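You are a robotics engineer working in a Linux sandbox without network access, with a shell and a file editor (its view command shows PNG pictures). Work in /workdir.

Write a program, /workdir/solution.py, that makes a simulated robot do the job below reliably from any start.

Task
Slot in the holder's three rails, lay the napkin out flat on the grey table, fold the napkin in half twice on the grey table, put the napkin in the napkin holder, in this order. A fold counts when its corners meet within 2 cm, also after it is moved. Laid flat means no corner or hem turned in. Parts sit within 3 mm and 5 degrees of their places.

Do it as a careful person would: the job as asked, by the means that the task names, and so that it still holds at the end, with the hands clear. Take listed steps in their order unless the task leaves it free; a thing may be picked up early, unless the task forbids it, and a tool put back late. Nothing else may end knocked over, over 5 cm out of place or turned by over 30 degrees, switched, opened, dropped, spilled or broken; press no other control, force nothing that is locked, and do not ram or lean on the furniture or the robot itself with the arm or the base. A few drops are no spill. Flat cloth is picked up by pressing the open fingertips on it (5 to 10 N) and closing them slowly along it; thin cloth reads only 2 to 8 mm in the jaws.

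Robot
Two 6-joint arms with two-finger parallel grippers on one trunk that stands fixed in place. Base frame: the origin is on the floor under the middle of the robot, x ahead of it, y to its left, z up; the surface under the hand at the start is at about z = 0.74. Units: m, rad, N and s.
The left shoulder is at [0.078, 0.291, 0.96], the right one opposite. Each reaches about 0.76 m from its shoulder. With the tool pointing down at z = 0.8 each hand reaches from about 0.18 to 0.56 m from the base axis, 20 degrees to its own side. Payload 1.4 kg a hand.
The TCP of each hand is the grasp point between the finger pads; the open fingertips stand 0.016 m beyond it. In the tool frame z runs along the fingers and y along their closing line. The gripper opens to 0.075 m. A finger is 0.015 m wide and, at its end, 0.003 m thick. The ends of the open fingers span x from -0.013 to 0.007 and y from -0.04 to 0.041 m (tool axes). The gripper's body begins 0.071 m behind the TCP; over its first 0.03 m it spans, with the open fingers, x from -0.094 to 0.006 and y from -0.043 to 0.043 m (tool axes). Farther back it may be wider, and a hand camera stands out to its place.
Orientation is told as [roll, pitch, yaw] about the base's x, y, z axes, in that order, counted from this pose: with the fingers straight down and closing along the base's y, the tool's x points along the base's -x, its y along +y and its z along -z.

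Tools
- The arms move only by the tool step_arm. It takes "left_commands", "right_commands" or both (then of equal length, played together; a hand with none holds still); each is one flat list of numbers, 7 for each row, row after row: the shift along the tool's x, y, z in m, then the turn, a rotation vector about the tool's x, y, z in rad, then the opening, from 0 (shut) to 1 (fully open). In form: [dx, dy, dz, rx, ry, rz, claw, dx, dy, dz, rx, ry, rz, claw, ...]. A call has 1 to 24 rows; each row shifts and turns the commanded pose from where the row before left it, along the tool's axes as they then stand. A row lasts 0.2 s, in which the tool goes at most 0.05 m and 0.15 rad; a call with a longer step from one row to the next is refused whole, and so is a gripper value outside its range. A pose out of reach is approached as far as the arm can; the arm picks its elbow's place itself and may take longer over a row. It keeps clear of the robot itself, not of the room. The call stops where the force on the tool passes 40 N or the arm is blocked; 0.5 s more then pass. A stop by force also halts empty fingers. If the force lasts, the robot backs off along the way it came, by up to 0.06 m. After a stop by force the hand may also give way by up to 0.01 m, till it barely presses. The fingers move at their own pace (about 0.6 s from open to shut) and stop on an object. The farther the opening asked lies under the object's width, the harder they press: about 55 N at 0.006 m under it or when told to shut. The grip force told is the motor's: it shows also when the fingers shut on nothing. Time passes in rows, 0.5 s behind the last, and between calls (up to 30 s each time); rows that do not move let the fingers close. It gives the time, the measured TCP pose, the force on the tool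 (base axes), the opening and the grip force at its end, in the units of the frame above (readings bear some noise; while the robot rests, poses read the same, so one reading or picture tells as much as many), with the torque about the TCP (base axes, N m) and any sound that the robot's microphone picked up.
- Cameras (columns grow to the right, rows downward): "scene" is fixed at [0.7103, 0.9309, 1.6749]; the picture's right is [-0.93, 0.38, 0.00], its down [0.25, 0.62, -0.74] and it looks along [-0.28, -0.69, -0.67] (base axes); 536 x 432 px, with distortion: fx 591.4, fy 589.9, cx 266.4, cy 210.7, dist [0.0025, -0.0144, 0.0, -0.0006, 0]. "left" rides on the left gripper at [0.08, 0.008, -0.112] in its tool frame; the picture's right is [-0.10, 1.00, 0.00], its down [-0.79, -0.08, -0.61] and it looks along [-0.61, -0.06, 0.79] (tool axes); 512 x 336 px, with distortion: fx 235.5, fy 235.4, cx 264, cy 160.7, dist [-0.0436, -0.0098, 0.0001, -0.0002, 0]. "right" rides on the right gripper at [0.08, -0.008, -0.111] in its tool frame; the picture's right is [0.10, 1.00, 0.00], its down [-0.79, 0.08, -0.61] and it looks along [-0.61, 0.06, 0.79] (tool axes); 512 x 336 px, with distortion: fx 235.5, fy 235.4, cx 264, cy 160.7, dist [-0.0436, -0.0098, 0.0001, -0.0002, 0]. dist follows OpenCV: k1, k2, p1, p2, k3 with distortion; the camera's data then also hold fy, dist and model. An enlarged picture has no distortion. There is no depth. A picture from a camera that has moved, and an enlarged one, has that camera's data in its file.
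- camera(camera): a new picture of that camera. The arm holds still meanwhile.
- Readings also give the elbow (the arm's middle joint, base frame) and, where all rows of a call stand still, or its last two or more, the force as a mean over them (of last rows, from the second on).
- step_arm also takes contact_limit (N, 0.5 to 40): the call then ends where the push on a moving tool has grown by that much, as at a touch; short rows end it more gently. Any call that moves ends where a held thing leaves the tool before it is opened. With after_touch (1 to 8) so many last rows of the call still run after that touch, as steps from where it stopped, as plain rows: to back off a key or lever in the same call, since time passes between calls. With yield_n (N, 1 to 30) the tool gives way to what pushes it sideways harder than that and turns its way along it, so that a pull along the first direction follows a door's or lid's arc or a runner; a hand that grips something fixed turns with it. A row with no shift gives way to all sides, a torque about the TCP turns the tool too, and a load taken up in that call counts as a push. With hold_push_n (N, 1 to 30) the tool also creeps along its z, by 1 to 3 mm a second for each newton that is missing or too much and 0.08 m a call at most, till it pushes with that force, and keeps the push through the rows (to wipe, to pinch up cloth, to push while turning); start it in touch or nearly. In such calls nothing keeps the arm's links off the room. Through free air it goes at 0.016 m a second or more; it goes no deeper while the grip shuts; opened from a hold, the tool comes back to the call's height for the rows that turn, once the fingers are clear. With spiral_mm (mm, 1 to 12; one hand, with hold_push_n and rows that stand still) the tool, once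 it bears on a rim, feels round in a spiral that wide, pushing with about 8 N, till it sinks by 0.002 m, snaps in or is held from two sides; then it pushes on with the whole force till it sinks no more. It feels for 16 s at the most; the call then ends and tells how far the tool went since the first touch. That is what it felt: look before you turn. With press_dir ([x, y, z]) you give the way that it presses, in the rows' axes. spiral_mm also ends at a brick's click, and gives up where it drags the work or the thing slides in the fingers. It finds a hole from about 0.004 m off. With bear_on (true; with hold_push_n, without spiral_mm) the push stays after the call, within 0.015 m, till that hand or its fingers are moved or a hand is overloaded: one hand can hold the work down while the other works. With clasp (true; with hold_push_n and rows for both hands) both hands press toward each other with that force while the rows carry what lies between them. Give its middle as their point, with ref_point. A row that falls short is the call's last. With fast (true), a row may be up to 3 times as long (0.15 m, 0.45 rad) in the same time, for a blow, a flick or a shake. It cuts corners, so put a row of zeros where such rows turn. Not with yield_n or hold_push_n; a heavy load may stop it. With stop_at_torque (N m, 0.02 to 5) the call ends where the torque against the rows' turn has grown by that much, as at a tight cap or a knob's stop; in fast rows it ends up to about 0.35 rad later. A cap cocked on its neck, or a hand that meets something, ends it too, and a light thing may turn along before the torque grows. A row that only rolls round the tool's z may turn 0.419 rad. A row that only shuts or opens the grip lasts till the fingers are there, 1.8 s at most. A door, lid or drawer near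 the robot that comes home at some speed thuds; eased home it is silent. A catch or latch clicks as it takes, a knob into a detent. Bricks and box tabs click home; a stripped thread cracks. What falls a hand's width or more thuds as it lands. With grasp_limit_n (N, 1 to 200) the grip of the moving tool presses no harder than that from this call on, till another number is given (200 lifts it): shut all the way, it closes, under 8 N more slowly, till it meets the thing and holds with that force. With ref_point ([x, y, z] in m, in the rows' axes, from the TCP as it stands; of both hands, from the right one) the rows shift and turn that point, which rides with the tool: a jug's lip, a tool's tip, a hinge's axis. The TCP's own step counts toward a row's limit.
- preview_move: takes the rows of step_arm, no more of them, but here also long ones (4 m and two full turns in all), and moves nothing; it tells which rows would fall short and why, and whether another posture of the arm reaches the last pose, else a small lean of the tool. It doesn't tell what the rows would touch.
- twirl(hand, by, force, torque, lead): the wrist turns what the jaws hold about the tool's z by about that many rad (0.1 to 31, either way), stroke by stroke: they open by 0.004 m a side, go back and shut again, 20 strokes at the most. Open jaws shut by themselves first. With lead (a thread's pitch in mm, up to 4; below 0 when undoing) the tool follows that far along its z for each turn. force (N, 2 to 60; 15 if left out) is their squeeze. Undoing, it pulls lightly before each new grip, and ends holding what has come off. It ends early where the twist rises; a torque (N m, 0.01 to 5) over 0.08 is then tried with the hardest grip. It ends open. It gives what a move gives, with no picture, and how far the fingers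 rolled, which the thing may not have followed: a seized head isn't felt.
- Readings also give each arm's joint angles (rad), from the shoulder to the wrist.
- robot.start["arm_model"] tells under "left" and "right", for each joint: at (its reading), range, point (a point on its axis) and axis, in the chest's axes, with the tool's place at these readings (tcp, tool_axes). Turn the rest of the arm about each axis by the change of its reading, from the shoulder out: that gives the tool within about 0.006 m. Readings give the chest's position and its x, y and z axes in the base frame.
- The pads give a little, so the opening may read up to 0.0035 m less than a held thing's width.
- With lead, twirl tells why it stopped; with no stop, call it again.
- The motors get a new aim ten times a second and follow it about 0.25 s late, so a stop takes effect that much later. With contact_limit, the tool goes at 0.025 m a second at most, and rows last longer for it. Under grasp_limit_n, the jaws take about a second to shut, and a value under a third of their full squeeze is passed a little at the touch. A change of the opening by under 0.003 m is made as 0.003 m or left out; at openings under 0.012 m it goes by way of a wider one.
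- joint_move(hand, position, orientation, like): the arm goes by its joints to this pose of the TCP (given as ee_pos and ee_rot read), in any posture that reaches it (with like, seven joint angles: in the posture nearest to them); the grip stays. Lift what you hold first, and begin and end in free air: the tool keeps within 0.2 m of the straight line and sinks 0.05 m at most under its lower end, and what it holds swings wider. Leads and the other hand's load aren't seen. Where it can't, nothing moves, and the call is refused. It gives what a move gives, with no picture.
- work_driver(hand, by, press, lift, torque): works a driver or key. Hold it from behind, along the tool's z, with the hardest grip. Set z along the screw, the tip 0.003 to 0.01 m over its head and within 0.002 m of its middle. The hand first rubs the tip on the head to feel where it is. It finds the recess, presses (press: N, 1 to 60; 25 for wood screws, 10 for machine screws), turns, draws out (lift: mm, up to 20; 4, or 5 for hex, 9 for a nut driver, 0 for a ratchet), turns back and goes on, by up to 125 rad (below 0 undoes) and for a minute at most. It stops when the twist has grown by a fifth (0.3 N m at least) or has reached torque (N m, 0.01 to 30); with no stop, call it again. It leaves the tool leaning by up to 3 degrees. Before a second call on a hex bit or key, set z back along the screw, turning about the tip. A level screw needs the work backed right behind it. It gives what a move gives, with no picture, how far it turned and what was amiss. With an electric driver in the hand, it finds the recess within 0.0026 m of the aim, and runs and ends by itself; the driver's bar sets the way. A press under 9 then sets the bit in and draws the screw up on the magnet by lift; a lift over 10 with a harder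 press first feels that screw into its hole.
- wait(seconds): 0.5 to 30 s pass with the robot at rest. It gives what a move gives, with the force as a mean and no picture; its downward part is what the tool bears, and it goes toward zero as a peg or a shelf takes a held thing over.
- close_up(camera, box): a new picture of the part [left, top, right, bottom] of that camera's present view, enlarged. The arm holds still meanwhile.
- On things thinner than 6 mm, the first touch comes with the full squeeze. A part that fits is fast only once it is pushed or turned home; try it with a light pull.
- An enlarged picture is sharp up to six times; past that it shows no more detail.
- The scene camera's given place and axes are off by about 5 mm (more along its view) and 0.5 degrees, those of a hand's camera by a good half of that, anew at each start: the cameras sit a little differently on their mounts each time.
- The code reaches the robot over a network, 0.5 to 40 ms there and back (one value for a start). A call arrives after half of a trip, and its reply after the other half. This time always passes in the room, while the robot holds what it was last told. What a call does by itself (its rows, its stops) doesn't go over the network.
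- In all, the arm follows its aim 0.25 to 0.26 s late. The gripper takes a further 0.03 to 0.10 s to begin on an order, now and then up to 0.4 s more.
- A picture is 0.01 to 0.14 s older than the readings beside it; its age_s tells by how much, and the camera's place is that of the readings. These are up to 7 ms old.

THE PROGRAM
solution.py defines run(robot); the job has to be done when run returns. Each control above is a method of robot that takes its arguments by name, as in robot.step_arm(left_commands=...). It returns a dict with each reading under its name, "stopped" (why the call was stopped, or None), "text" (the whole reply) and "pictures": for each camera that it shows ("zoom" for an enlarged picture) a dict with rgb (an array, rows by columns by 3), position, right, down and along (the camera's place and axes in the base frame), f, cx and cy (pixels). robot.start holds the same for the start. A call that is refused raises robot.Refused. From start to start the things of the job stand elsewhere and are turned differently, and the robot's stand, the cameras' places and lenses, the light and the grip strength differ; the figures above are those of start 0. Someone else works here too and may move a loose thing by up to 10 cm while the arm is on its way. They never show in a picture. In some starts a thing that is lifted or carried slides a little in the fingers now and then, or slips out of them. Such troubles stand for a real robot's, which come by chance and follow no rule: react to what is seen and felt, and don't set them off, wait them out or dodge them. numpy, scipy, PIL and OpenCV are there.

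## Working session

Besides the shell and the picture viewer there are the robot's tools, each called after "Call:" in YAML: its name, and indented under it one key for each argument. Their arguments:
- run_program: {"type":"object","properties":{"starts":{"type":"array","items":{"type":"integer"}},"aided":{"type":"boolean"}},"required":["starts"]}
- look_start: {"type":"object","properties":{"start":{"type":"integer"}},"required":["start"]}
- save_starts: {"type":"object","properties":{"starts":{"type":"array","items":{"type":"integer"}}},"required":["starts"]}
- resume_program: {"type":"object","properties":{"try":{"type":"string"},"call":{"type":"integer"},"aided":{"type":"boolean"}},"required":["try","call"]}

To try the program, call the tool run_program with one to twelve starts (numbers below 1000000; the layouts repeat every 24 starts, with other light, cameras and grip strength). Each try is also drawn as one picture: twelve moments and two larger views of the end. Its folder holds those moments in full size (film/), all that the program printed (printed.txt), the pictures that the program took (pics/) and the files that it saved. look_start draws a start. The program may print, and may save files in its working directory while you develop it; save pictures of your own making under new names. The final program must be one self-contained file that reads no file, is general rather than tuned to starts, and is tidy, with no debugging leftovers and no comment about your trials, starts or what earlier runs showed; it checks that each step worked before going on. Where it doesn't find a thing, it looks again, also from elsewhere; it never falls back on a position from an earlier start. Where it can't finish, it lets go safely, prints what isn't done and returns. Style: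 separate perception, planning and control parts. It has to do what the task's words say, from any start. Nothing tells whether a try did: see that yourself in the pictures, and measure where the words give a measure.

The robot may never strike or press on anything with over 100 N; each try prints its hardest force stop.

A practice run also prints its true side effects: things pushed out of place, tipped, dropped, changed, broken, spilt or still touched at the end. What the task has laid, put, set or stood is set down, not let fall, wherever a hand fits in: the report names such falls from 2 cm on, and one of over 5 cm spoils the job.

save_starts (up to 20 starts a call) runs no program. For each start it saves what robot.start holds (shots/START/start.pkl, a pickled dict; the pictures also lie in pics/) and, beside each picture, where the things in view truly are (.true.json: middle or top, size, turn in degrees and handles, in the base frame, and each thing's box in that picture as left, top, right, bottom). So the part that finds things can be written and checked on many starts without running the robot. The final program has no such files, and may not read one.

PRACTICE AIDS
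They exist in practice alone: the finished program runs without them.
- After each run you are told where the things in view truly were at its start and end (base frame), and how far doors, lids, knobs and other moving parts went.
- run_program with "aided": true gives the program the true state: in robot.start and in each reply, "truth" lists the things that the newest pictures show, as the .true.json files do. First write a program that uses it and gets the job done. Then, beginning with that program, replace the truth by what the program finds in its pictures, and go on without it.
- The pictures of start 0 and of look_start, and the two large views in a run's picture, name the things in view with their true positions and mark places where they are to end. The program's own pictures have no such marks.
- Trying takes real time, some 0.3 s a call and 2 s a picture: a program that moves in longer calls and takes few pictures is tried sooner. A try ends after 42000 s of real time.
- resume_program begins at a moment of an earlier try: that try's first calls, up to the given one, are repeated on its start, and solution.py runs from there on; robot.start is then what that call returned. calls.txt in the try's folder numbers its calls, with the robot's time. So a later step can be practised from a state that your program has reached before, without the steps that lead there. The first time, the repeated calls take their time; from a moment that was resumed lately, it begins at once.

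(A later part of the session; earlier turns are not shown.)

```bash
cd /workdir; cat parts/p00* parts/p05* parts/p90* parts/p70*
```

```text
"""Builds the napkin holder, spreads the napkin, folds it twice and puts it in the holder."""

import copy
import itertools

import cv2
import numpy as np
from scipy import ndimage
from scipy.spatial.transform import Rotation

HANDS = ("left", "right")
TABLE_Z, TABLE_BEFORE = 0.74, 0.29
NEAREST_X = 0.21
STAND_FRONT, STAND_Z, STAND_HALF = 0.16, 0.82, 0.03

# The holder, measured from the middle of its underside.
BASE_HALF, BASE_TOP = 0.127, 0.008
MIRROR_HALF = 0.104
POST_AT, POST_HALF, POST_TOP = 0.115, 0.010, 0.038
CHEEK_TOP = 0.0275
PEARL_Z, PEARL_RADIUS = 0.0445, 0.007
PEARLS = np.array([[x, y, PEARL_Z] for x in (-POST_AT, POST_AT) for y in (-POST_AT, POST_AT)])

RAIL_LENGTH, RAIL_WIDTH, RAIL_HEIGHT = 0.208, 0.012, 0.024
RAIL_HALF = np.array([RAIL_LENGTH, RAIL_WIDTH, RAIL_HEIGHT]) / 2
LYING_HALF = RAIL_HALF[[0, 2, 1]]
DEBUG = {}  #DEV

JAW_TRAVEL = 0.075
FINGERTIP = np.array([-0.003, 0.0, 0.016])
FINGER_SHAPE = ((0.005, 0, 0.016), (0.005, 0.003, 0.016), (-0.010, 0, 0.016), (0.015, 0.016, -0.05),
                (0.017, 0.019, -0.069), (-0.05, 0, -0.069), (0.0, 0.019, -0.075))

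NAPKIN_SIDE = 0.33
SPREAD, HALVED, QUARTERED = (NAPKIN_SIDE / np.array(parts) for parts in ((2, 2), (2, 4), (4, 4)))
import sys, os, time, pickle  #DEV
np.set_printoptions(precision=4, suppress=True, linewidth=190)  #DEV
DEV = dict(pics=[], t0=time.time(), file=None, truth=None, tag='')  #DEV
def log(*a):  #DEV
    if DEV['file'] is None: DEV['file'] = open('log.txt', 'a', buffering=1) if '/runs/' in os.getcwd() else sys.stdout  #DEV
    print(*a, file=DEV['file'])  #DEV
def record(rig, camera, picture, reply, view):  #DEV
    watch()  #DEV
    DEV['truth'] = reply.get('truth', DEV['truth']); n = len(DEV['pics']); DEV['pics'].append(n)  #DEV
    os.makedirs('rec', exist_ok=True)  #DEV
    pic = dict(picture); pic['rgb'] = cv2.imencode('.png', picture['rgb'][..., ::-1])[1]  #DEV
    pickle.dump(dict(pic=pic, cam=camera, tag=DEV['tag'], grey=rig.grey[camera], truth=reply.get('truth'), fingers=np.packbits(view.hidden), cal=(view.pose.p, view.pose.R), tools={h: (a.pose.p, a.pose.R) for h, a in rig.arms.items()}, qs={h: a.q for h, a in rig.arms.items()}, lead={h: a.lead for h, a in rig.arms.items()}, lag={h: a.aim_q - a.q for h, a in rig.arms.items()}, r={k: v for k, v in rig.reply.items() if k not in ('pictures', 'text', 'truth')}), open(f'rec/{n:03d}.pkl', 'wb'))  #DEV
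    log(f'  pic {n} {camera} {DEV["tag"]}')  #DEV
def trace(rig, chunks):  #DEV
    watch()  #DEV
    for l in rig.reply['text'].splitlines():  #DEV
        if not l.startswith(('left_', 'right_', 'time_s', 'chest', 'left joints allow', 'right joints allow', 'truth', 'stops so far')): log('    TEXT', l[:300])  #DEV
    for a, c in chunks.items(): log(f"    t={rig.reply['time_s']:.1f} real={time.time()-DEV['t0']:.0f} {a.name[0]} n={len(c)} tip={(a.tip*1000).round(1)} miss={(a.miss*1000).round(1)} rot={np.degrees(rotvec(a.goal.R@a.pose.R.T)).round(1)} lag={((a.aim_q-a.q)*1000).round(0)} F={rig.reply[a.name+'_wrist_force']} w={a.width} gf={a.squeeze} {rig.reply['stopped'] or ''}")  #DEV
def truth(name): return [t for t in DEV['truth'] if t['name'] == name]  #DEV
def start_number(): return int(os.getcwd().split('start')[-1].split('_')[0])  #DEV
DEV['limit'] = 1500  #DEV
def watch():  #DEV
    if '/runs/' in os.getcwd() and time.time() - DEV['t0'] > DEV['limit']: raise KeyboardInterrupt('watchdog')  #DEV
class Counted:  #DEV
    def __init__(s, robot, n=0): s.r = robot; s.start = robot.start; s.Refused = robot.Refused; DEV['calls'] = n  #DEV
    def __getattr__(s, k):  #DEV
        def f(**kw): r = getattr(s.r, k)(**kw); DEV['calls'] += 1; return r  #DEV
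        return f  #DEV
def checkpoint(b, name, **extra):  #DEV
    c = b.calibration; d = dict(start=b.rig.robot.start, calls=DEV['calls'], state=c.state, spread=c.spread, reply={k: v for k, v in b.rig.reply.items() if k != 'pictures'}, slotted=[(p.p, p.R) for p in b.slotted], extra=extra, arms={h: {k: getattr(a, k) for k in ('aim_q', 'goal_q', 'lead', 'push', 'opening', 'motors')} for h, a in b.rig.arms.items()})  #DEV
    pickle.dump(d, open(f'ck_{name}.pkl', 'wb')); log('CHECKPOINT', name, 'call', DEV['calls'])  #DEV
def restore(cls, robot, file):  #DEV
    DEV['t0'] = time.time(); d = pickle.load(open(file, 'rb')); r = Counted(robot, d['calls']); r.start = d['start']; b = cls(r)  #DEV
    b.calibration = c = Calibration(b.arms, Pose()); c.state, c.spread = d['state'], d['spread']; b.rig.read(d['reply']); b.slotted = [Pose(*p) for p in d['slotted']]  #DEV
    for h, a in b.rig.arms.items():  #DEV
        a.__dict__.update(d['arms'][h]); a.calibrate(c.state[c.part[a]][:6], c.state[c.part[a]][6:])  #DEV
    return b, d['extra']  #DEV
def napkin_truth(tag=''):  #DEV
    for t in (truth('napkin') if DEV['truth'] else [])[:1]:  #DEV
        oc = np.array(t['own_corners']); log('NAPKIN', tag, 'open', t['lies_open'], 'top', t['top_z'], (oc * 1000).round().astype(int).tolist(), 'sides', (np.linalg.norm(oc - np.roll(oc, 1, 0), axis=1) * 1000).round())  #DEV
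def rail_truth(rail, holder):  #DEV
    if not DEV['truth']: return  #DEV
    H = [t for t in truth('napkin holder') if 'centre' in t]; R = truth('rhinestone rail')  #DEV
    if not H or not R: return log('    truth: none')  #DEV
    H = flat_pose(at_height(H[0]['centre'], TABLE_Z), np.radians(H[0]['yaw'] + 90)); mine = holder.inverse() @ rail  #DEV
    t = min(R, key=lambda t: norm(H.inverse() @ t['centre'] - mine.p))  #DEV
    log('    truth: rail', ((H.inverse() @ t['centre']) * 1000).round(), 'yaw', t['yaw'], 'tilt', t['tilt'], t['foot_top_z'], 'believed', (mine.p * 1000).round(1), round(np.degrees(mine.yaw), 1), 'holder', H.p[:2], round(np.degrees(H.yaw)))  #DEV
def rails_truth():  #DEV
    H = [t for t in truth('napkin holder') if 'centre' in t] if DEV['truth'] else []  #DEV
    if not H: return None  #DEV
    H = flat_pose(at_height(H[0]['centre'], TABLE_Z), np.radians(H[0]['yaw'] + 90))  #DEV
    return [((H.inverse() @ t['centre']) * 1000).round().astype(int).tolist() + [t['tilt']] for t in truth('rhinestone rail')]  #DEV
def zoom(rig, tag, point, reach=.2): DEV['tag'] = tag; rig.zoom(np.array(point), reach); napkin_truth(tag)  #DEV
def corners_true(): t = truth('napkin') if DEV['truth'] else []; return np.array(t[0]['own_corners']) if t else None  #DEV
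def fold_truth(tag):  #DEV
    c = corners_true()  #DEV
    if c is not None: log(tag, 'xy gaps', np.sort(np.linalg.norm(c[:, None, :2] - c[None, :, :2], axis=-1)[np.triu_indices(4, 1)] * 1000).round())  #DEV
def peep(rig, tag, arms):  #DEV
    if DEV.get('peep') or not arms: DEV['tag'] = tag; [rig.look(c) for c in [a.name for a in arms] or ['scene']]  #DEV
def corner_ids(grips):  #DEV
    c = corners_true(); d = [np.linalg.norm((c - g.corner.point)[:, :2], axis=1) for g in grips] if c is not None else []  #DEV
    return ''.join(str(e.argmin()) if e.min() < .03 else 'abcd'[e.argmin()] if e.min() < .07 else '-' for e in d)  #DEV
def hold_hem(grips): return all(grip.at_corner and abs(wrap(tool_yaw(grip.pose) - heading(grip.hem), np.pi)) < 0.4 for grip in grips)  #DEV
def hem_shot(rig, frames, tag):  #DEV
    f = frames[rig.left]; zoom(rig, 'z-' + tag, f @ [.1, -.08, .03], .16); DEV['tag'] = tag  #DEV
    if corners_true() is not None: log('HEM', tag, rig.left.width, rig.right.width, (f.inverse() @ np.array([*corners_true(), rig.left.tip, rig.right.tip]) * 1000).round().astype(int).tolist())  #DEV
def stack_shot(b, point, yaw, tag):  #DEV
    for name, height, slant in (('low', .17, 1.2), ('top', .26, .3)):  #DEV
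        pose = view_pose(b.rig.left, point, yaw, height, slant)  #DEV
        if pose is not None: b.travel({b.rig.left: pose}, JAW_TRAVEL); DEV['tag'] = f'w-{tag}-{name}'; v = b.rig.look('left'); DEV['tag'] = f's-{tag}-{name}'; b.rig.zoom(point, .045, 'left', v); napkin_truth(DEV['tag'])  #DEV


# =============================================================================
# The job: from start to end
# =============================================================================

def stow_napkin(bench):
    """Lays the napkin flat, folds it twice and puts it in the holder. Starts over where a step goes wrong."""
    spreader, folder, misses = Spreader(bench), Folder(bench), 0
    for attempt in range(8):
        sheet = folder.halve(spreader.lay_flat(folded=attempt > 0, anew=misses == 2))
        misses = 0 if sheet else misses % 2 + 1
        log('FOLD1', bool(sheet)); sheet and checkpoint(bench, f'half_{DEV["calls"]}')  #DEV
        sheet = sheet and folder.quarter(sheet)
        if not misses: log('FOLD2', bool(sheet)); checkpoint(bench, f'quarter_{DEV["calls"]}', frame=sheet and (sheet.frame.p, sheet.frame.R))  #DEV
        if sheet and folder.put_in_holder(sheet):
            return
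        if sheet: log('PUT False')  #DEV
        folder.hands.put_down()
    raise Halt("the napkin does not lie folded in the holder")


def stand_clear(bench):
    """Lowers what a hand still holds to the table, lets go of it, and takes both hands out of the way."""
    ClothHands(bench).put_down()
    bench.rest(bench.arms)


def run(robot):
    robot = Counted(robot); DEV['limit'] = 3600; DEV['truth'] = robot.start.get('truth')  #DEV
    bench = Bench(robot)
    try:
        bench.find_holder()
        fitter = RailFitter(bench)
        fitter.fit_all()
        checkpoint(bench, 'rails')  #DEV
        stow_napkin(bench)
        if fitter.inspect():
            raise Halt("a rail no longer shows in its slot")
        log('DONE')  #DEV
    except KeyboardInterrupt: return log('watchdog')  #DEV
    except (Halt, robot.Refused) as trouble:
        log('HALT', trouble)  #DEV
        print(f"Not done: {trouble}.")
    else:
        print("Done: the rails are slotted in and the folded napkin lies in the holder.")
    stand_clear(bench)


# =============================================================================
# The job: looking round
# =============================================================================

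class Bench:
    """The robot at the table: gets about, looks, and keeps track of the holder."""

    TRAVEL_Z = TABLE_Z + 0.11

    def __init__(self, robot):
        self.rig = Rig(robot)
        self.arms = list(self.rig.arms.values())
        self.calibration = None
        self.slotted = []

    @property
    def holder(self):
        return self.calibration.holder

    @property
    def keep_out(self):
        """The part of the table's plan beyond the holder, where other pink things stand."""
        return TABLE_CHART.points(TABLE_Z)[..., 1] > self.holder.p[1] + BASE_HALF

    def travel(self, goals, opening=None, settle=0.0):
        """Takes the arms to these poses, rising clear of the table first. An arm that gets stuck draws off and tries again."""
        for _ in range(3):
            rise = {arm: Way(arm.goal.shifted((self.TRAVEL_Z - arm.tip[2]) * UP)) for arm in goals
                    if arm.tip[2] < self.TRAVEL_Z - 0.03}
            joints = {arm: arm.chain.solve(rise[arm].pose, arm.goal_q)[0] if arm in rise else arm.goal_q for arm in self.arms}
            idle = [arm for arm in self.arms if arm.tip[2] > self.TRAVEL_Z - 0.03 and arm.opening > 0]
            swings = [{arm: Way(pose, opening if arm in goals else None, swing=True) for arm, pose in stage.items()}
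                      for stage in plan_route(joints, goals, idle)]
            done = self.rig.move(*([rise] if rise else []), *swings, speed=0.04, free=False)
            if done or all(arm.pose.gap(pose)[0] < 0.03 and arm.pose.gap(pose)[1] < 0.2 for arm, pose in goals.items()):
                break
            log('  STUCK')  #DEV
            for arm in goals:
                room = at_height([0.36, 0.25 * arm.side], max(arm.tip[2], self.TRAVEL_Z))
                self.rig.go(arm, arm.goal.shifted(0.06 * unit(room - arm.tip)), free=False)
        for arm in goals:
            self.rig.renew(arm)
        if settle:
            self.rig.settle(list(goals), settle)

    def rest(self, arms, place=rest_pose):
        away = {arm: pose for arm, pose in zip(arms, map(place, arms)) if norm(pose.p - arm.pose.p) > 0.03}
        if away:
            self.travel(away)

    def sight_holder(self, arm, view, anew=False):
        """Measures the holder in a hand's picture; anew, it may have been moved. Gives its pose in that picture, or None."""
        guess, score = spot_holder(view, self.holder)
        if score < 0.1:
            return None
        seen, agree, spread = fit_holder(view, guess, np.r_[[0.02] * 3, [0.08] * 3],
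                                         rails=[guess @ place for place in self.slotted], pearls=PEARLS if anew else ())
        log(f'  holder {arm.name} score {score:.2f} agree {agree}', len(DEBUG.get('pearls', ())))  #DEV
        if agree < (50 if anew else 90):
            return None
        if anew:
            self.calibration.forget_holder(seen)
        self.calibration.add_holder(arm, view, seen, spread)
        return seen

    def look_at_holder(self, arm, yaw=0.0):
        """Finds the holder again. Gives a picture of the whole of it, and its pose in that picture."""
        for turn in yaw + np.array([0.0, 0.0, 0.3, -0.3, 0.6]):
            pose = view_pose(arm, self.holder.p - 0.04 * direction(turn), turn, 0.36, 0.55)
            if pose is not None:
                self.travel({arm: pose}, JAW_TRAVEL)
                view, before = self.rig.look(arm.name), self.holder
                seen = self.sight_holder(arm, view, anew=True)
                if seen is not None and norm(self.holder.p - before.p) < 0.025:
                    return view, seen
        raise Halt("the holder was lost from sight")

    def find_holder(self):
        """Finds the holder, and learns from pictures of it where the hands truly are."""
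        DEV['tag'] = 'cal'  #DEV
        self.rest(self.arms)
        holder, score = max((spot_holder(self.rig.look(camera)) for camera in ("scene",) + HANDS), key=lambda s: s[1])
        if score < 0.15:
            raise Halt("the holder was not found")
        self.calibration = Calibration(self.arms, holder)
        for arm in (self.rig.right, self.rig.left):
            views = []
            for turn, height in ((0.0, 0.36), (1.3, 0.34), (0.7, 0.25), (-0.7, 0.25), (-1.4, 0.34)):
                pose = view_pose(arm, self.holder.p, heading(outward(arm, self.holder.p)) + turn * arm.side, height)
                if pose is not None:
                    self.travel({arm: pose})
                    views.append(self.rig.look(arm.name))
                    self.sight_holder(arm, views[-1])
            self.calibration.add_fingertips(arm, views)
            if arm is self.rig.right:
                self.rest([arm])
        log('CAL', (self.calibration.state * 1000).round(0))  #DEV
        self.place_scene_camera()

    def clear_view(self, points):
        """Takes the arms out of the scene camera's view of these points."""
        self.rest(self.arms, lambda arm: out_of_sight(arm, self.rig.scene.pose.p, points))

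    def place_scene_camera(self):
        """Learns from the holder where the scene camera truly is."""
        self.clear_view(self.holder @ box_corners(np.zeros(3), (BASE_HALF, BASE_HALF, 0.0)))
        view = self.rig.look("scene")
        guess, score = spot_holder(view, self.holder)
        seen, agree, _ = fit_holder(view, guess, np.r_[[0.02] * 3, [0.009] * 3], reaches=(4, 3, 2))
        log(f'SCENE score {score:.2f} agree {agree}', (seen.error_to(self.holder) * 1000).round())  #DEV
        if agree > 80 and norm(seen.p - self.holder.p) < 0.05:
            self.rig.scene_error = self.holder @ seen.inverse()

    def sheet_in(self, view, place, half):
        """The napkin as a sheet that is turned most like this place, if it lies as a rectangle of these half sizes; else None."""
        layers = np.prod(SPREAD / half)
        view.mark_hulls(self.holder, POSTS + [rail @ box_corners(np.zeros(3), RAIL_HALF) for rail in self.slotted], 0.0)
        found = measure_sheet(Sight(view, place.p[2] + 0.002 * layers), half, place.yaw, self.keep_out)
        napkin_truth(f'check{layers:.0f}'); fold_truth(f'GAPS{layers:.0f}')  #DEV
        if found is None:
            return None
        sheet, faults = found
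        log('SHEET', (sheet.frame.p[:2] * 1000).round(), round(sheet.frame.yaw, 2), (sheet.half * 2000).round(), 'rim', np.sort(faults[np.isfinite(faults)] * 1000)[::-1][:5].round(), 'unseen', np.isnan(faults).sum(), 'place', (place.p[:2] * 1000).round(), round(place.yaw, 2))  #DEV
        if 'judge' in DEV: return Sheet(sheet.frame, half) if DEV['judge'](self, sheet, layers) else None  #DEV
        neat = np.abs(sheet.half - half - 0.002).max() < (0.006 if layers == 1 else 0.008) and np.isnan(faults).mean() < 0.4
        return Sheet(sheet.frame, half) if neat and not (faults > (0.009 if layers == 1 else 0.018)).any() else None

    def check_sheet(self, place, half):
        """The sheet of these half sizes that the scene camera shows about this place on the table, or None."""
        self.clear_view(Sheet(place, half + 0.02).rim)
        DEV['tag'] = 'z-check'  #DEV
        return self.sheet_in(self.rig.zoom(place.p, half[0] + 0.085), place, half)

    def find_napkin(self, near):
        """Surveys the table round this place, then the holder, and then the table's far end."""
        for place in (near, self.holder.p - [0.05, 0.08, 0.0], near - [0.0, 0.25, 0.0]):
            napkin = self.survey(place)
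            if napkin is not None and napkin.found:
                return napkin
        raise Halt("the napkin was not found")

    def survey(self, near):
        """Looks at the napkin from both sides, and again where part of it was not seen."""
        rig, sights, napkin = self.rig, [], None
        goals = {arm: view_pose(arm, near + [0.0, 0.1 * arm.side, 0.0], -arm.side * np.pi / 2, 0.36, 0.5)
                 for arm in self.arms}
        for _ in range(5):
            goals = {arm: pose for arm, pose in goals.items() if pose is not None}
            if not goals:
                break
            self.travel(goals, JAW_TRAVEL)
            sights += [Sight(rig.look(arm.name)) for arm in goals]
            napkin = Napkin(sights, self.keep_out)
            if not napkin.found or len(napkin.unseen) < 40:
                break
            gap = napkin.unseen[np.linalg.norm(napkin.unseen - napkin.unseen.mean(axis=0), axis=1).argmin()]
            arm = rig.left if gap[1] > 0.05 else rig.right
            self.rest([rig.other(arm)])
            goals = {arm: view_pose(arm, gap, heading(outward(arm, gap)), 0.35)}
        return napkin
```

```bash
cd /workdir && cat parts/p72* parts/p74* parts/p32* parts/p34*
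```

```text
# =============================================================================
# The job: handling cloth
# =============================================================================

def tilted(pose, angle):
    """The pose with one finger lowered and the other raised."""
    return pose.turned(angle * unit(np.cross(pose.R[:, 1], UP)), pose @ FINGERTIP)


class ClothHands:
    """Pinches, lifts and lays the napkin."""

    PRESS = 8.0
    HOLDS = 0.0006

    def __init__(self, bench):
        self.bench, self.rig = bench, bench.rig

    def holding(self):
        return [arm for arm in self.bench.arms if arm.opening == 0 and arm.width > self.HOLDS]

    def touch_down(self, poses):
        """Lowers the fingertips from just over the table onto it. Gives the poses at the height where they stand."""
        for depth in (0.006, 0.014):
            down = {arm: Way(pose.shifted(-depth * UP)) for arm, pose in poses.items()
                    if depth < 0.01 or arm.miss[2] > -0.003}
            if down and not self.rig.move(down, speed=0.006, free=False):
                break
        for arm in poses:
            arm.stay()
        return {arm: tip_pose(arm.tip, pose.R) for arm, pose in poses.items()}

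    def rock(self, standing, on_table=()):
        """Presses the standing fingertips down, and rocks them till both bear."""
        self.rig.move(*[{arm: Way(tilted(pose, 0.01 * part), push=-self.PRESS * UP) for arm, pose in standing.items()}
                        for part in (1.0, 1.1, -1.0, -1.1, 0.0, 0.1)], speed=0.05, free=False)
        for arm in standing:
            log('  pressed', arm.name, ((arm.tip - standing[arm] @ FINGERTIP) * 1000).round(1), 'tilt %.1f' % np.degrees(arm.pose.R[2, 1]))  #DEV
            if arm in on_table:
                self.bench.calibration.add_touch(arm, TABLE_Z + 0.001)
            arm.stay()
            arm.lead[:3] = 0.0

    def pinch(self, poses, opening, on_table=(), within=np.inf):
        """Presses the open fingertips on the cloth, within so much of their places, and shuts them. Gives the arms that hold none."""
        rig = self.rig
        if not rig.move({arm: Way(pose.shifted(0.015 * UP), opening) for arm, pose in poses.items()}, speed=0.025, settle=0.002):
            self.withdraw(poses)
            return list(poses)
        standing = self.touch_down(poses)
        slips = {arm: at_height(standing[arm].p - pose.p, 0.0) for arm, pose in poses.items()}
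        log('  slips', {a.name: (s @ poses[a].R[:, 1] * 1000).round(1) for a, s in slips.items()})  #DEV
        if any(abs(slips[arm] @ pose.R[:, 1]) > within for arm, pose in poses.items()):
            rig.move({arm: Way(arm.goal.shifted(0.012 * UP)) for arm in poses}, speed=0.012)
            rig.move({arm: Way(pose.shifted(0.015 * UP - slips[arm])) for arm, pose in poses.items()}, speed=0.025, settle=0.002)
            standing = self.touch_down({arm: pose.shifted(-slips[arm]) for arm, pose in poses.items()})
            log('  slips', {a.name: ((standing[a].p - p.p) @ p.R[:, 1] * 1000).round(1) for a, p in poses.items()})  #DEV
        self.rock(standing, on_table)
        ends = {arm: arm.goal for arm in poses}
        for press in self.PRESS * np.array([0.9, 0.4, 0.1, -0.1]):
            done = rig.move({arm: Way(end, 0.0, -press * UP) for arm, end in ends.items()},
                            *[{arm: Way(push=-(press - less) * UP) for arm in poses} for less in (0.4, 0.8)],
                            speed=0.009, free=False)
            if done and all(arm.squeeze > 30 or arm.width < self.HOLDS for arm in poses):
                break
        rig.move({arm: Way(arm.goal.shifted(0.012 * UP)) for arm in poses}, speed=0.012)
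        peep(rig, 'shut', poses)  #DEV
        log('  widths', {a.name: a.width for a in poses}, opening)  #DEV
        return [arm for arm in poses if arm not in self.holding()]

    def unpinch(self, arms, opening):
        """Undoes a pinch: the fingertips press the cloth flat again as they open."""
        self.rig.move({arm: Way(arm.goal.shifted(-0.012 * UP), push=-4.0 * UP) for arm in arms},
                      {arm: Way(opening=opening, push=-4.2 * UP) for arm in arms}, speed=0.009, free=False)
        self.withdraw(arms)

    def withdraw(self, arms):
        for arm in arms:
            arm.stay()
        self.rig.move({arm: Way(arm.goal.shifted(0.015 * UP)) for arm in arms},
                      {arm: Way(backed_off(arm.goal.shifted(0.04 * UP), 0.04)) for arm in arms}, speed=0.025)

    def let_go(self, arms, opening=0.04):
        self.rig.move({arm: Way(arm.goal.shifted(0.001 * UP), opening) for arm in arms},
                      *[{arm: Way(arm.goal.shifted(rise * UP)) for arm in arms} for rise in (0.002, 0.004)], speed=0.025)
        self.withdraw(arms)

    def put_down(self):
        """Lowers what the hands still hold to the table, and lets go of it."""
        arms = self.holding()
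        if arms:
            drop = min(arm.tip[2] - TABLE_Z - 0.01 - 0.02 * abs(arm.pose.R[2, 1]) for arm in arms)
            low = {arm: arm.goal.shifted(-drop * UP) for arm in arms}
            self.rig.move({arm: Way(pose) for arm, pose in low.items()}, speed=0.015, free=False)
            self.rig.move({arm: Way(opening=0.04) for arm in arms}, {arm: Way(backed_off(arm.goal, 0.07)) for arm in arms}, speed=0.015, free=False)

    def bear_on(self, poses):
        self.rig.move({arm: Way(pose.shifted(0.015 * UP)) for arm, pose in poses.items()}, speed=0.025, settle=0.003)
        self.rock(self.touch_down(poses))

    def press_along(self, *strokes):
        """Presses the open fingertips on the cloth, and takes it along through strokes, each a list of poses for each arm.

        The hands go from one stroke to the next in turn, so that one of them always holds the cloth down."""
        for number, paths in enumerate(strokes):
            firsts = {arm: poses[0] for arm, poses in paths.items()}
            if number == 0:
                self.bench.travel({arm: hovering(pose) for arm, pose in firsts.items()}, 0.06)
                self.bear_on(firsts)
            else:
                for arm, pose in firsts.items():
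                    self.rig.move({arm: Way(arm.goal.shifted(0.025 * UP))}, {arm: Way(pose.shifted(0.03 * UP))}, speed=0.025, free=False)
                    self.bear_on({arm: pose})
            slips = {arm: arm.tip - pose @ FINGERTIP for arm, pose in firsts.items()}
            self.rig.move(*[{arm: Way(pose.shifted(slips[arm]), push=-6.0 * UP) for arm, pose in zip(paths, poses)}
                            for poses in list(zip(*paths.values()))[1:]], speed=0.012, free=False)
            if len(paths) > 1: zoom(self.rig, 'z-comb', [.37, -.13, .74], .25)  #DEV
            if len(strokes) > 1 and number == 0 and 'release' in DEV: self.withdraw(paths); self.rig.robot.wait(seconds=2); zoom(self.rig, 'z-comb-free', [.37, -.13, .74], .25)  #DEV
        self.withdraw(strokes[-1])

    def slide(self, spots, motion):
        """Slides the cloth by a motion, with one hand on one of these spots. Tells whether a hand could."""
        paths = plan_slide(self.bench.arms, spots, motion, self.bench.holder)
        log('SLIDE', paths and [(a.name, (p[0] @ FINGERTIP).round(3), (p[-1] @ FINGERTIP).round(3), round(motion.yaw, 2)) for a, p in paths.items()])  #DEV
        if paths:
            self.bench.rest([arm for arm in self.bench.arms if arm not in paths])
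            self.press_along(paths)
        return bool(paths)

    @staticmethod
    def abreast(yaws, middle, across, span, tilt=0.0):
        """The leg that holds the hands so far apart about a middle; across points to the left hand.

        tilt leans the fingers away from the robot. They lean toward each other as the span and the arms' reach need it."""
        leg = {}
        for arm, yaw in yaws.items():
            tip = middle + arm.side * span / 2 * across
            lean = np.clip(max(4 * (0.28 - span), 9 * (norm((tip - arm.chain.base)[:2]) - 0.485)), 0.0, 0.6)
            leg[arm] = Way(tip_pose(tip, rot(-tilt * across) @ tool_axes(yaw, -arm.side * lean * across)))
        return leg

    def stretch(self, yaws, middle, across, span, most):
        """Draws the hands apart till the cloth between them is taut. Gives that span."""
        left, right = self.rig.left, self.rig.right
        reached = (left.tip - right.tip) @ across
        while span < most and len(self.holding()) == 2:
            span, before = min(span + 0.015, most), reached
            self.rig.move(self.abreast(yaws, middle, across, span), speed=0.015, free=False)
            reached = (left.tip - right.tip) @ across
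            log(f'  stretch {span:.3f} reached {reached:.3f}', left.width, right.width)  #DEV
            if reached < span - 0.014 or reached < min(span - 0.006, before + 0.008):
                return reached - 0.004
        return span


class Spreader:
    """Lays the napkin out flat: takes two corners, lets it hang from them and draws it down on the table.

    The pinched hem lands turned in. It is slid over the table's edge, where it falls open, and drawn back."""

    HANG, FREE = 0.32, NAPKIN_SIDE - Grip.CREST - 0.031
    ACROSS = direction(np.pi / 2)
    ROUNDS = 60

    def __init__(self, bench):
        self.bench, self.rig, self.hands = bench, bench.rig, ClothHands(bench)
        self.shun, self.slides, self.combs = [], 0, 0

    def lay_flat(self, folded=False, anew=False):
        """Gives the napkin as a sheet, once it lies flat. folded tells that it lies in layers; anew, it is taken up in any case."""
        bench, best, stale = self.bench, 0.0, 0
        self.shun, self.combs = [], 2
        for number in range(self.ROUNDS):
            sheet = None if anew and number == 0 else bench.check_sheet(Pose(self.middle), SPREAD)
            if sheet is not None:
                checkpoint(bench, f'flat_{DEV["calls"]}'); log('FLAT')  #DEV
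                return sheet
            DEV['tag'] = f'survey{number}'  #DEV
            napkin = bench.find_napkin(self.middle)
            checkpoint(bench, f'round_{DEV["calls"]}')  #DEV
            share = napkin.area / NAPKIN_SIDE ** 2
            log(f'AREA {share:.2f}')  #DEV
            if self.take_out(napkin, number) or self.comb(napkin):
                continue
            best, stale = (share, 0) if share > best + 0.04 else (best, stale + 1)
            afresh = stale > (5 if best < 0.75 else 7)
            self.try_once(napkin, Grip.NARROW if share < 0.62 and (stale + folded) % 2 else Grip.WIDE, afresh)
            best, stale = best * (not afresh), stale - (self.slides > 0)
        raise Halt("the napkin is not laid out flat")

    def take_out(self, napkin, number):
        """Tows a napkin that lies in the holder out onto the table. Tells whether it lay there."""
        bench, arm, holder = self.bench, self.rig.left, self.bench.holder
        if np.abs(holder.inverse() @ napkin.centre)[:2].max() > BASE_HALF - 0.02:
            return False
        spot = np.clip(holder.inverse() @ napkin.spots(direction(-2.36 + 1.2 * np.sin(2 * number)))[0], -0.065, 0.065)
        raised = pinch_pose(arm, holder @ at_height(spot, POST_TOP), heading(outward(arm, holder.p)), 0.8, holder)[0]
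        log('TAKEOUT', spot, raised is not None)  #DEV
        if raised is None:
            return False
        pose = raised.shifted((BASE_TOP - POST_TOP) * UP)
        bench.rest([self.rig.right])
        bench.travel({arm: hovering(pose)}, Grip.NARROW)
        if not self.hands.pinch({arm: pose}, Grip.NARROW + 0.01 * (number % 2)):
            self.rig.go(arm, arm.goal.shifted(0.14 * UP), speed=0.02, free=False)
            self.tow(arm)
        return True

    def comb(self, napkin):
        """Opens the hem of a napkin that was just laid, or draws in what then still hangs over the edge. Tells whether it did."""
        comb, strokes = Comb(self.bench.arms, napkin, self.bench.holder), None
        if comb.spread and self.combs == 0:
            strokes = comb.push_and_pull(self.middle)
        elif comb.spread and self.combs == 1 and comb.nears.min() < comb.edge + 0.005:
            strokes = [comb.pull(self.middle)]
        self.combs += 1
        if not strokes or not all(strokes):
            return False
        self.hands.press_along(*strokes)
        return True

    @property
    def near(self):
        """How far ahead the near hem is to lie, for the left hand to reach the far one."""
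        x, y, _ = self.bench.holder.p
        return max(np.interp(y, (0.15, 0.2), (0.22, 0.245)), x - TABLE_BEFORE + 0.008)

    @property
    def middle(self):
        return self.place(self.near + NAPKIN_SIDE / 2, 0.0)

    def place(self, x, height, width=NAPKIN_SIDE):
        """The middle of a hem that lies across the table, beside the holder."""
        return np.array([x, min(self.bench.holder.p[1] - BASE_HALF - 0.04, 0.04) - max(width, NAPKIN_SIDE) / 2, TABLE_Z + height])

    def aim(self, grips):
        """Hovers over the grips and finds their tips again from close by. Tells whether the cloth is still there."""
        self.bench.travel({grip.arm: hovering(grip.pose) for grip in grips}, JAW_TRAVEL)
        DEV['tag'] = 'hover'  #DEV
        for grip in grips:
            sight = Sight(self.rig.look(grip.arm.name))
            region = np.linalg.norm(TABLE_CHART.points(TABLE_Z) - grip.point, axis=-1) < 0.06
            near = [corner for corner in sight.corners(region)
                    if norm(corner.point - grip.corner.point) < 0.04 and corner.inward @ grip.corner.inward > 0.6]
            corner = min(near, key=lambda c: c.flaw + 50 * norm(c.point - grip.corner.point), default=None)
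            if corner is not None and corner.flaw < 3.5:
                log('  re-aim', grip.arm.name, ((corner.point - grip.corner.point) * 1000).round(), f'{grip.corner.flaw:.1f} -> {corner.flaw:.1f}')  #DEV
                corner.flaw = min(corner.flaw, grip.corner.flaw)
                grip.corner = corner
            if not grip.place(sight.cloth | ~sight.known & region, self.bench.holder):
                return False
        return True

    def take(self, grips):
        """Pinches the cloth at the grips. Gives those that hold it."""
        empty = grips
        for tilt in (0.0, 0.02, -0.02):
            if not empty or not self.aim(empty):
                break
            arms = self.hands.pinch({grip.arm: tilted(grip.pose, tilt) for grip in empty}, grips[0].opening,
                                    [grip.arm for grip in empty if grip.corner.flaw < 1.8])
            empty = [grip for grip in empty if grip.arm in arms]
        return [grip for grip in grips if grip not in empty]

    def tow(self, arm):
        """Lets the napkin hang from one hand and lays it down across the table."""
        first, last = self.place(0.42, self.HANG) + 0.1 * self.ACROSS, self.place(0.42, 0.015) - 0.2 * self.ACROSS
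        if arm is self.rig.left:
            first[1], last[1] = max(last[1], -0.22), first[1] + 0.03
        yaw = np.clip(tool_yaw(arm.goal), *np.sort([-1.6 * arm.side, 0.6 * arm.side]))
        self.rig.go(arm, arm.goal.shifted(max(0.0, TABLE_Z + 0.1 - arm.tip[2]) * UP))
        self.bench.rest([self.rig.other(arm)])
        self.bench.travel({arm: carry_pose(first, yaw)})
        self.rig.go(arm, carry_pose(last, yaw), speed=0.03)
        self.hands.let_go([arm], 0.04)

    def hang(self, grips, top):
        """Lifts both grips till the hem hangs across at top, and draws it taut. Gives the hands' yaws and span."""
        rig, hands = self.rig, self.hands
        begin = {grip.arm: tool_yaw(grip.pose) for grip in grips}
        yaws = {grip.arm: begin[grip.arm] + wrap(-grip.arm.side * np.pi / 2 - heading(grip.hem)) for grip in grips}
        line, middle = rig.left.tip - rig.right.tip, at_height((rig.left.tip + rig.right.tip) / 2, TABLE_Z + 0.12)
        span = min(norm(line) - 0.005, 0.33)
        rig.move({arm: Way(arm.goal.shifted(0.08 * UP)) for arm in yaws},
                 *[hands.abreast({arm: begin[arm] + part * (yaws[arm] - begin[arm]) for arm in yaws}, middle + part * (top - middle),
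                                 direction(heading(line) + part * wrap(np.pi / 2 - heading(line))), span + part * max(0.0, 0.18 - span))
                   for part in (0.25, 0.5, 0.75, 1.0)], speed=0.03)
        span = hands.stretch(yaws, top, self.ACROSS, max(span, 0.18), 0.4)
        zoom(rig, 'z-hang', top - 0.15 * UP, 0.2); log(f'HANG span {span:.3f} yaws {np.round(list(yaws.values()), 2)}')  #DEV
        return yaws, span

    def draw_down(self, yaws, span, stations):
        """Takes both hands through stations of x, height and tilt. Tells whether they still hold the napkin."""
        if len(self.hands.holding()) == 2:
            self.rig.move(*[self.hands.abreast(yaws, self.place(x, height, span + 0.025), self.ACROSS, span, tilt)
                            for x, height, tilt in stations], speed=0.025, free=False)
        return len(self.hands.holding()) == 2

    def lay(self, grips):
        """Draws the hanging napkin down on the table, toward the robot. Tells whether both hands kept it."""
        last = max(self.bench.holder.p[0] - TABLE_BEFORE + 0.035, NEAREST_X)
        first, tilt = last + 0.365, 0.8
        yaws, span = self.hang(grips, self.place(first - 0.08, self.HANG))
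        touched = (last + self.FREE - 0.03, self.FREE - 0.015, 0.7 * tilt)
        stations = [(first, self.FREE + 0.04, tilt), (first, self.FREE + 0.02, tilt), *np.linspace(touched, (last, 0.012, -0.5), 5)]
        if not self.draw_down(yaws, span, stations):
            return False
        self.hands.let_go(list(yaws))
        return True

    def try_once(self, napkin, opening, afresh):
        """Takes the napkin up and lays it down again; afresh, by one corner alone. Slides it nearer first where that pays."""
        bench, holder = self.bench, self.bench.holder
        hems = [] if afresh else likely_hems(napkin, self.shun)
        cost, grips = choose_grips(napkin, hems, bench.arms, holder, opening)
        log('  hems', [(round(c, 1), a.point[:2].round(2).tolist(), b.point[:2].round(2).tolist()) for c, a, b in hems[:3]], round(cost, 1))  #DEV
        if hems and cost > hems[0][0] + 1.2 and self.slides < 2:
            motion = bring_within_reach(napkin, *hems[0][1:], holder)
            if self.hands.slide(napkin.spots(unit(motion @ napkin.centre - napkin.centre)), motion):
                self.shun, self.slides = [(motion @ place, cost) for place, cost in self.shun], self.slides + 1
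                return
        grips, self.slides = grips or choose_tow(napkin, bench.arms, holder, opening, self.shun), 0
        if not grips:
            raise Halt("the napkin lies out of reach")
        log('GRIPS', [(g.corner.point[:2].round(3).tolist(), round(g.corner.flaw, 1), round(float(g.cost), 2)) for g in grips], f"toward{'f' * bool(len(grips) == 2 and np.cross(grips[1].point - grips[0].point, napkin.centre - grips[0].point)[2] < 0)}{'n' * (opening < .05)}{'*' * (len(grips) == 2 and hold_hem(grips))}:{corner_ids(grips)}")  #DEV
        bench.rest([self.rig.other(grips[0].arm)] if len(grips) == 1 else [])
        held = self.take(grips)
        if len(held) < len(grips) and (not held or napkin.area > 0.4 * NAPKIN_SIDE ** 2):
            log('TAKE failed')  #DEV
            for grip in held:
                self.hands.unpinch([grip.arm], opening)
            self.shun += [(grip.corner.point, 1.5) for grip in grips if grip not in held]
            return
        self.shun, self.combs = [], 0
        if len(held) < 2 or not self.lay(held):
            for arm in self.hands.holding():
                log('TOW')  #DEV
                self.tow(arm)


class Sheet:
    """The napkin lying as a rectangle: frame is its middle, half its half sizes."""

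    RIM = np.array([point for s in np.linspace(-1, 1, 12, endpoint=False) for point in ((s, -1), (1, s), (-s, 1), (-1, -s))])

    def __init__(self, frame, half):
        self.frame, self.half = frame, np.array(half, float)

    @classmethod
    def around(cls, napkin, half, yaw):
        """The rectangle of these half sizes, the longer one first, that covers the napkin best, turned as near to yaw as can be."""
        box = cv2.boxPoints(cv2.minAreaRect(napkin.points[:, :2].astype(np.float32)))
        longer = max(box[1] - box[0], box[2] - box[1], key=norm)
        period = np.pi / 2 if half[0] == half[1] else np.pi
        return cls(flat_pose(at_height(box.mean(axis=0), TABLE_Z), yaw + wrap(heading(longer) - yaw, period)), half)

    def at(self, u, v):
        """The point at these parts of the half sizes."""
        return self.frame @ [u * self.half[0], v * self.half[1], 0.0]

    @property
    def rim(self):
        return np.array([self.at(u, v) for u, v in self.RIM])

    def outline_in(self, sight):
        local = self.frame.inverse() @ TABLE_CHART.points(TABLE_Z)
        points, seen = sight.outline((np.abs(local[..., :2]) < self.half + 0.02).all(axis=-1))
        return points[seen]

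    def fitted(self, points, give=0.004):
        """The rectangle that fits outline points best. Its half sizes may give by about so much."""
        sheet = self
        for scale in (0.02, 0.01, 0.005, 0.003, 0.003):
            local = (sheet.frame.inverse() @ points)[:, :2]
            axis = (np.abs(local) - sheet.half).argmax(axis=1)
            normal = np.eye(2)[axis] * np.sign(local)
            errors = (local * normal).sum(axis=1) - sheet.half[axis]
            slopes = np.c_[normal, local[:, 0] * normal[:, 1] - local[:, 1] * normal[:, 0], np.abs(normal)]
            weights = 1 / (1 + (errors / scale) ** 2) / 0.01 ** 2
            firm = 1 / np.square([0.03, 0.03, 0.3, give, give])
            step = np.linalg.solve(slopes.T @ (weights[:, None] * slopes) + np.diag(firm),
                                   slopes.T @ (weights * errors) + firm * np.r_[0, 0, 0, self.half - sheet.half])
            sheet = Sheet(sheet.frame @ flat_pose([step[0], step[1], 0.0], step[2]), sheet.half + step[3:])
        return sheet

    def faults(self, sight, points):
        """How far the cloth's outline strays from each point of the rim; nan where the picture doesn't show."""
        rim = self.rim
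        shown = ndimage.map_coordinates(ndimage.binary_erosion(sight.known, iterations=6), TABLE_CHART.index(rim).T, order=0)
        if len(points) == 0:
            return np.full(len(rim), np.nan)
        gaps = np.linalg.norm(rim[:, None, :2] - points[None, :, :2], axis=-1).min(axis=1)
        return np.where(shown, gaps, np.nan)


def measure_sheet(sight, half, yaw, keep_out):
    """The cloth in a picture as a rectangle of about these half sizes, and its rim's faults. None if there is none."""
    napkin = Napkin([sight], keep_out)
    guess = Sheet.around(napkin, half, yaw) if napkin.found else None
    points = [] if guess is None else guess.outline_in(sight)
    if len(points) < 150:
        return None
    sheet = guess.fitted(points)
    return sheet, sheet.faults(sight, points)


def cloth_across(view, point, across):
    """From where to where the cloth crosses the line through this point. None if it does not."""
    steps = np.arange(-70, 71) * 0.001
    cloth = steps[ndimage.binary_opening(view.sample(view.purple, view.project(point + steps[:, None] * across)) > 0.12, np.ones(2))]
    return cloth[[0, -1]] if len(cloth) else None


def hems_beside(sight, frame):
    """How far the cloth reaches to either side along this frame's x. None if one of its ends does not show."""
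    x, y, _ = np.moveaxis(frame.inverse() @ TABLE_CHART.points(sight.z), -1, 0)
    rim = x[sight.rim & (np.abs(y) < 0.012) & (np.abs(x) > 0.08) & (np.abs(x) < 0.21)]
    ends = [rim[rim < 0], rim[rim > 0]]
    return np.array([np.median(end) for end in ends]) if min(map(len, ends)) > 3 else None


def outer_corner(view, frame, side, height, reach):
    """Where in this frame the cloth's corner lies that points to -x and to this side along y. None if none shows within reach."""
    rows, columns = np.nonzero(ndimage.binary_opening(view.purple > 0.14, np.ones((3, 3))))
    pixels = np.c_[columns, rows]
    points = view.on_level(pixels, TABLE_Z + height)
    local = frame.inverse() @ points
    near = np.flatnonzero((np.abs(local[:, :2]) < reach + 0.04).all(axis=1) & ((points - view.pose.p) @ view.pose.R[:, 2] > 0))
    tip = near[np.argsort(local[near, 0] - 0.8 * side * local[near, 1])[:5]]
    if len(near) < 300 or not view.shows(pixels[tip], 3).all() or np.abs(local[tip, :2]).max() > reach:
        return None
    return at_height(local[tip].mean(axis=0), 0.0)
```

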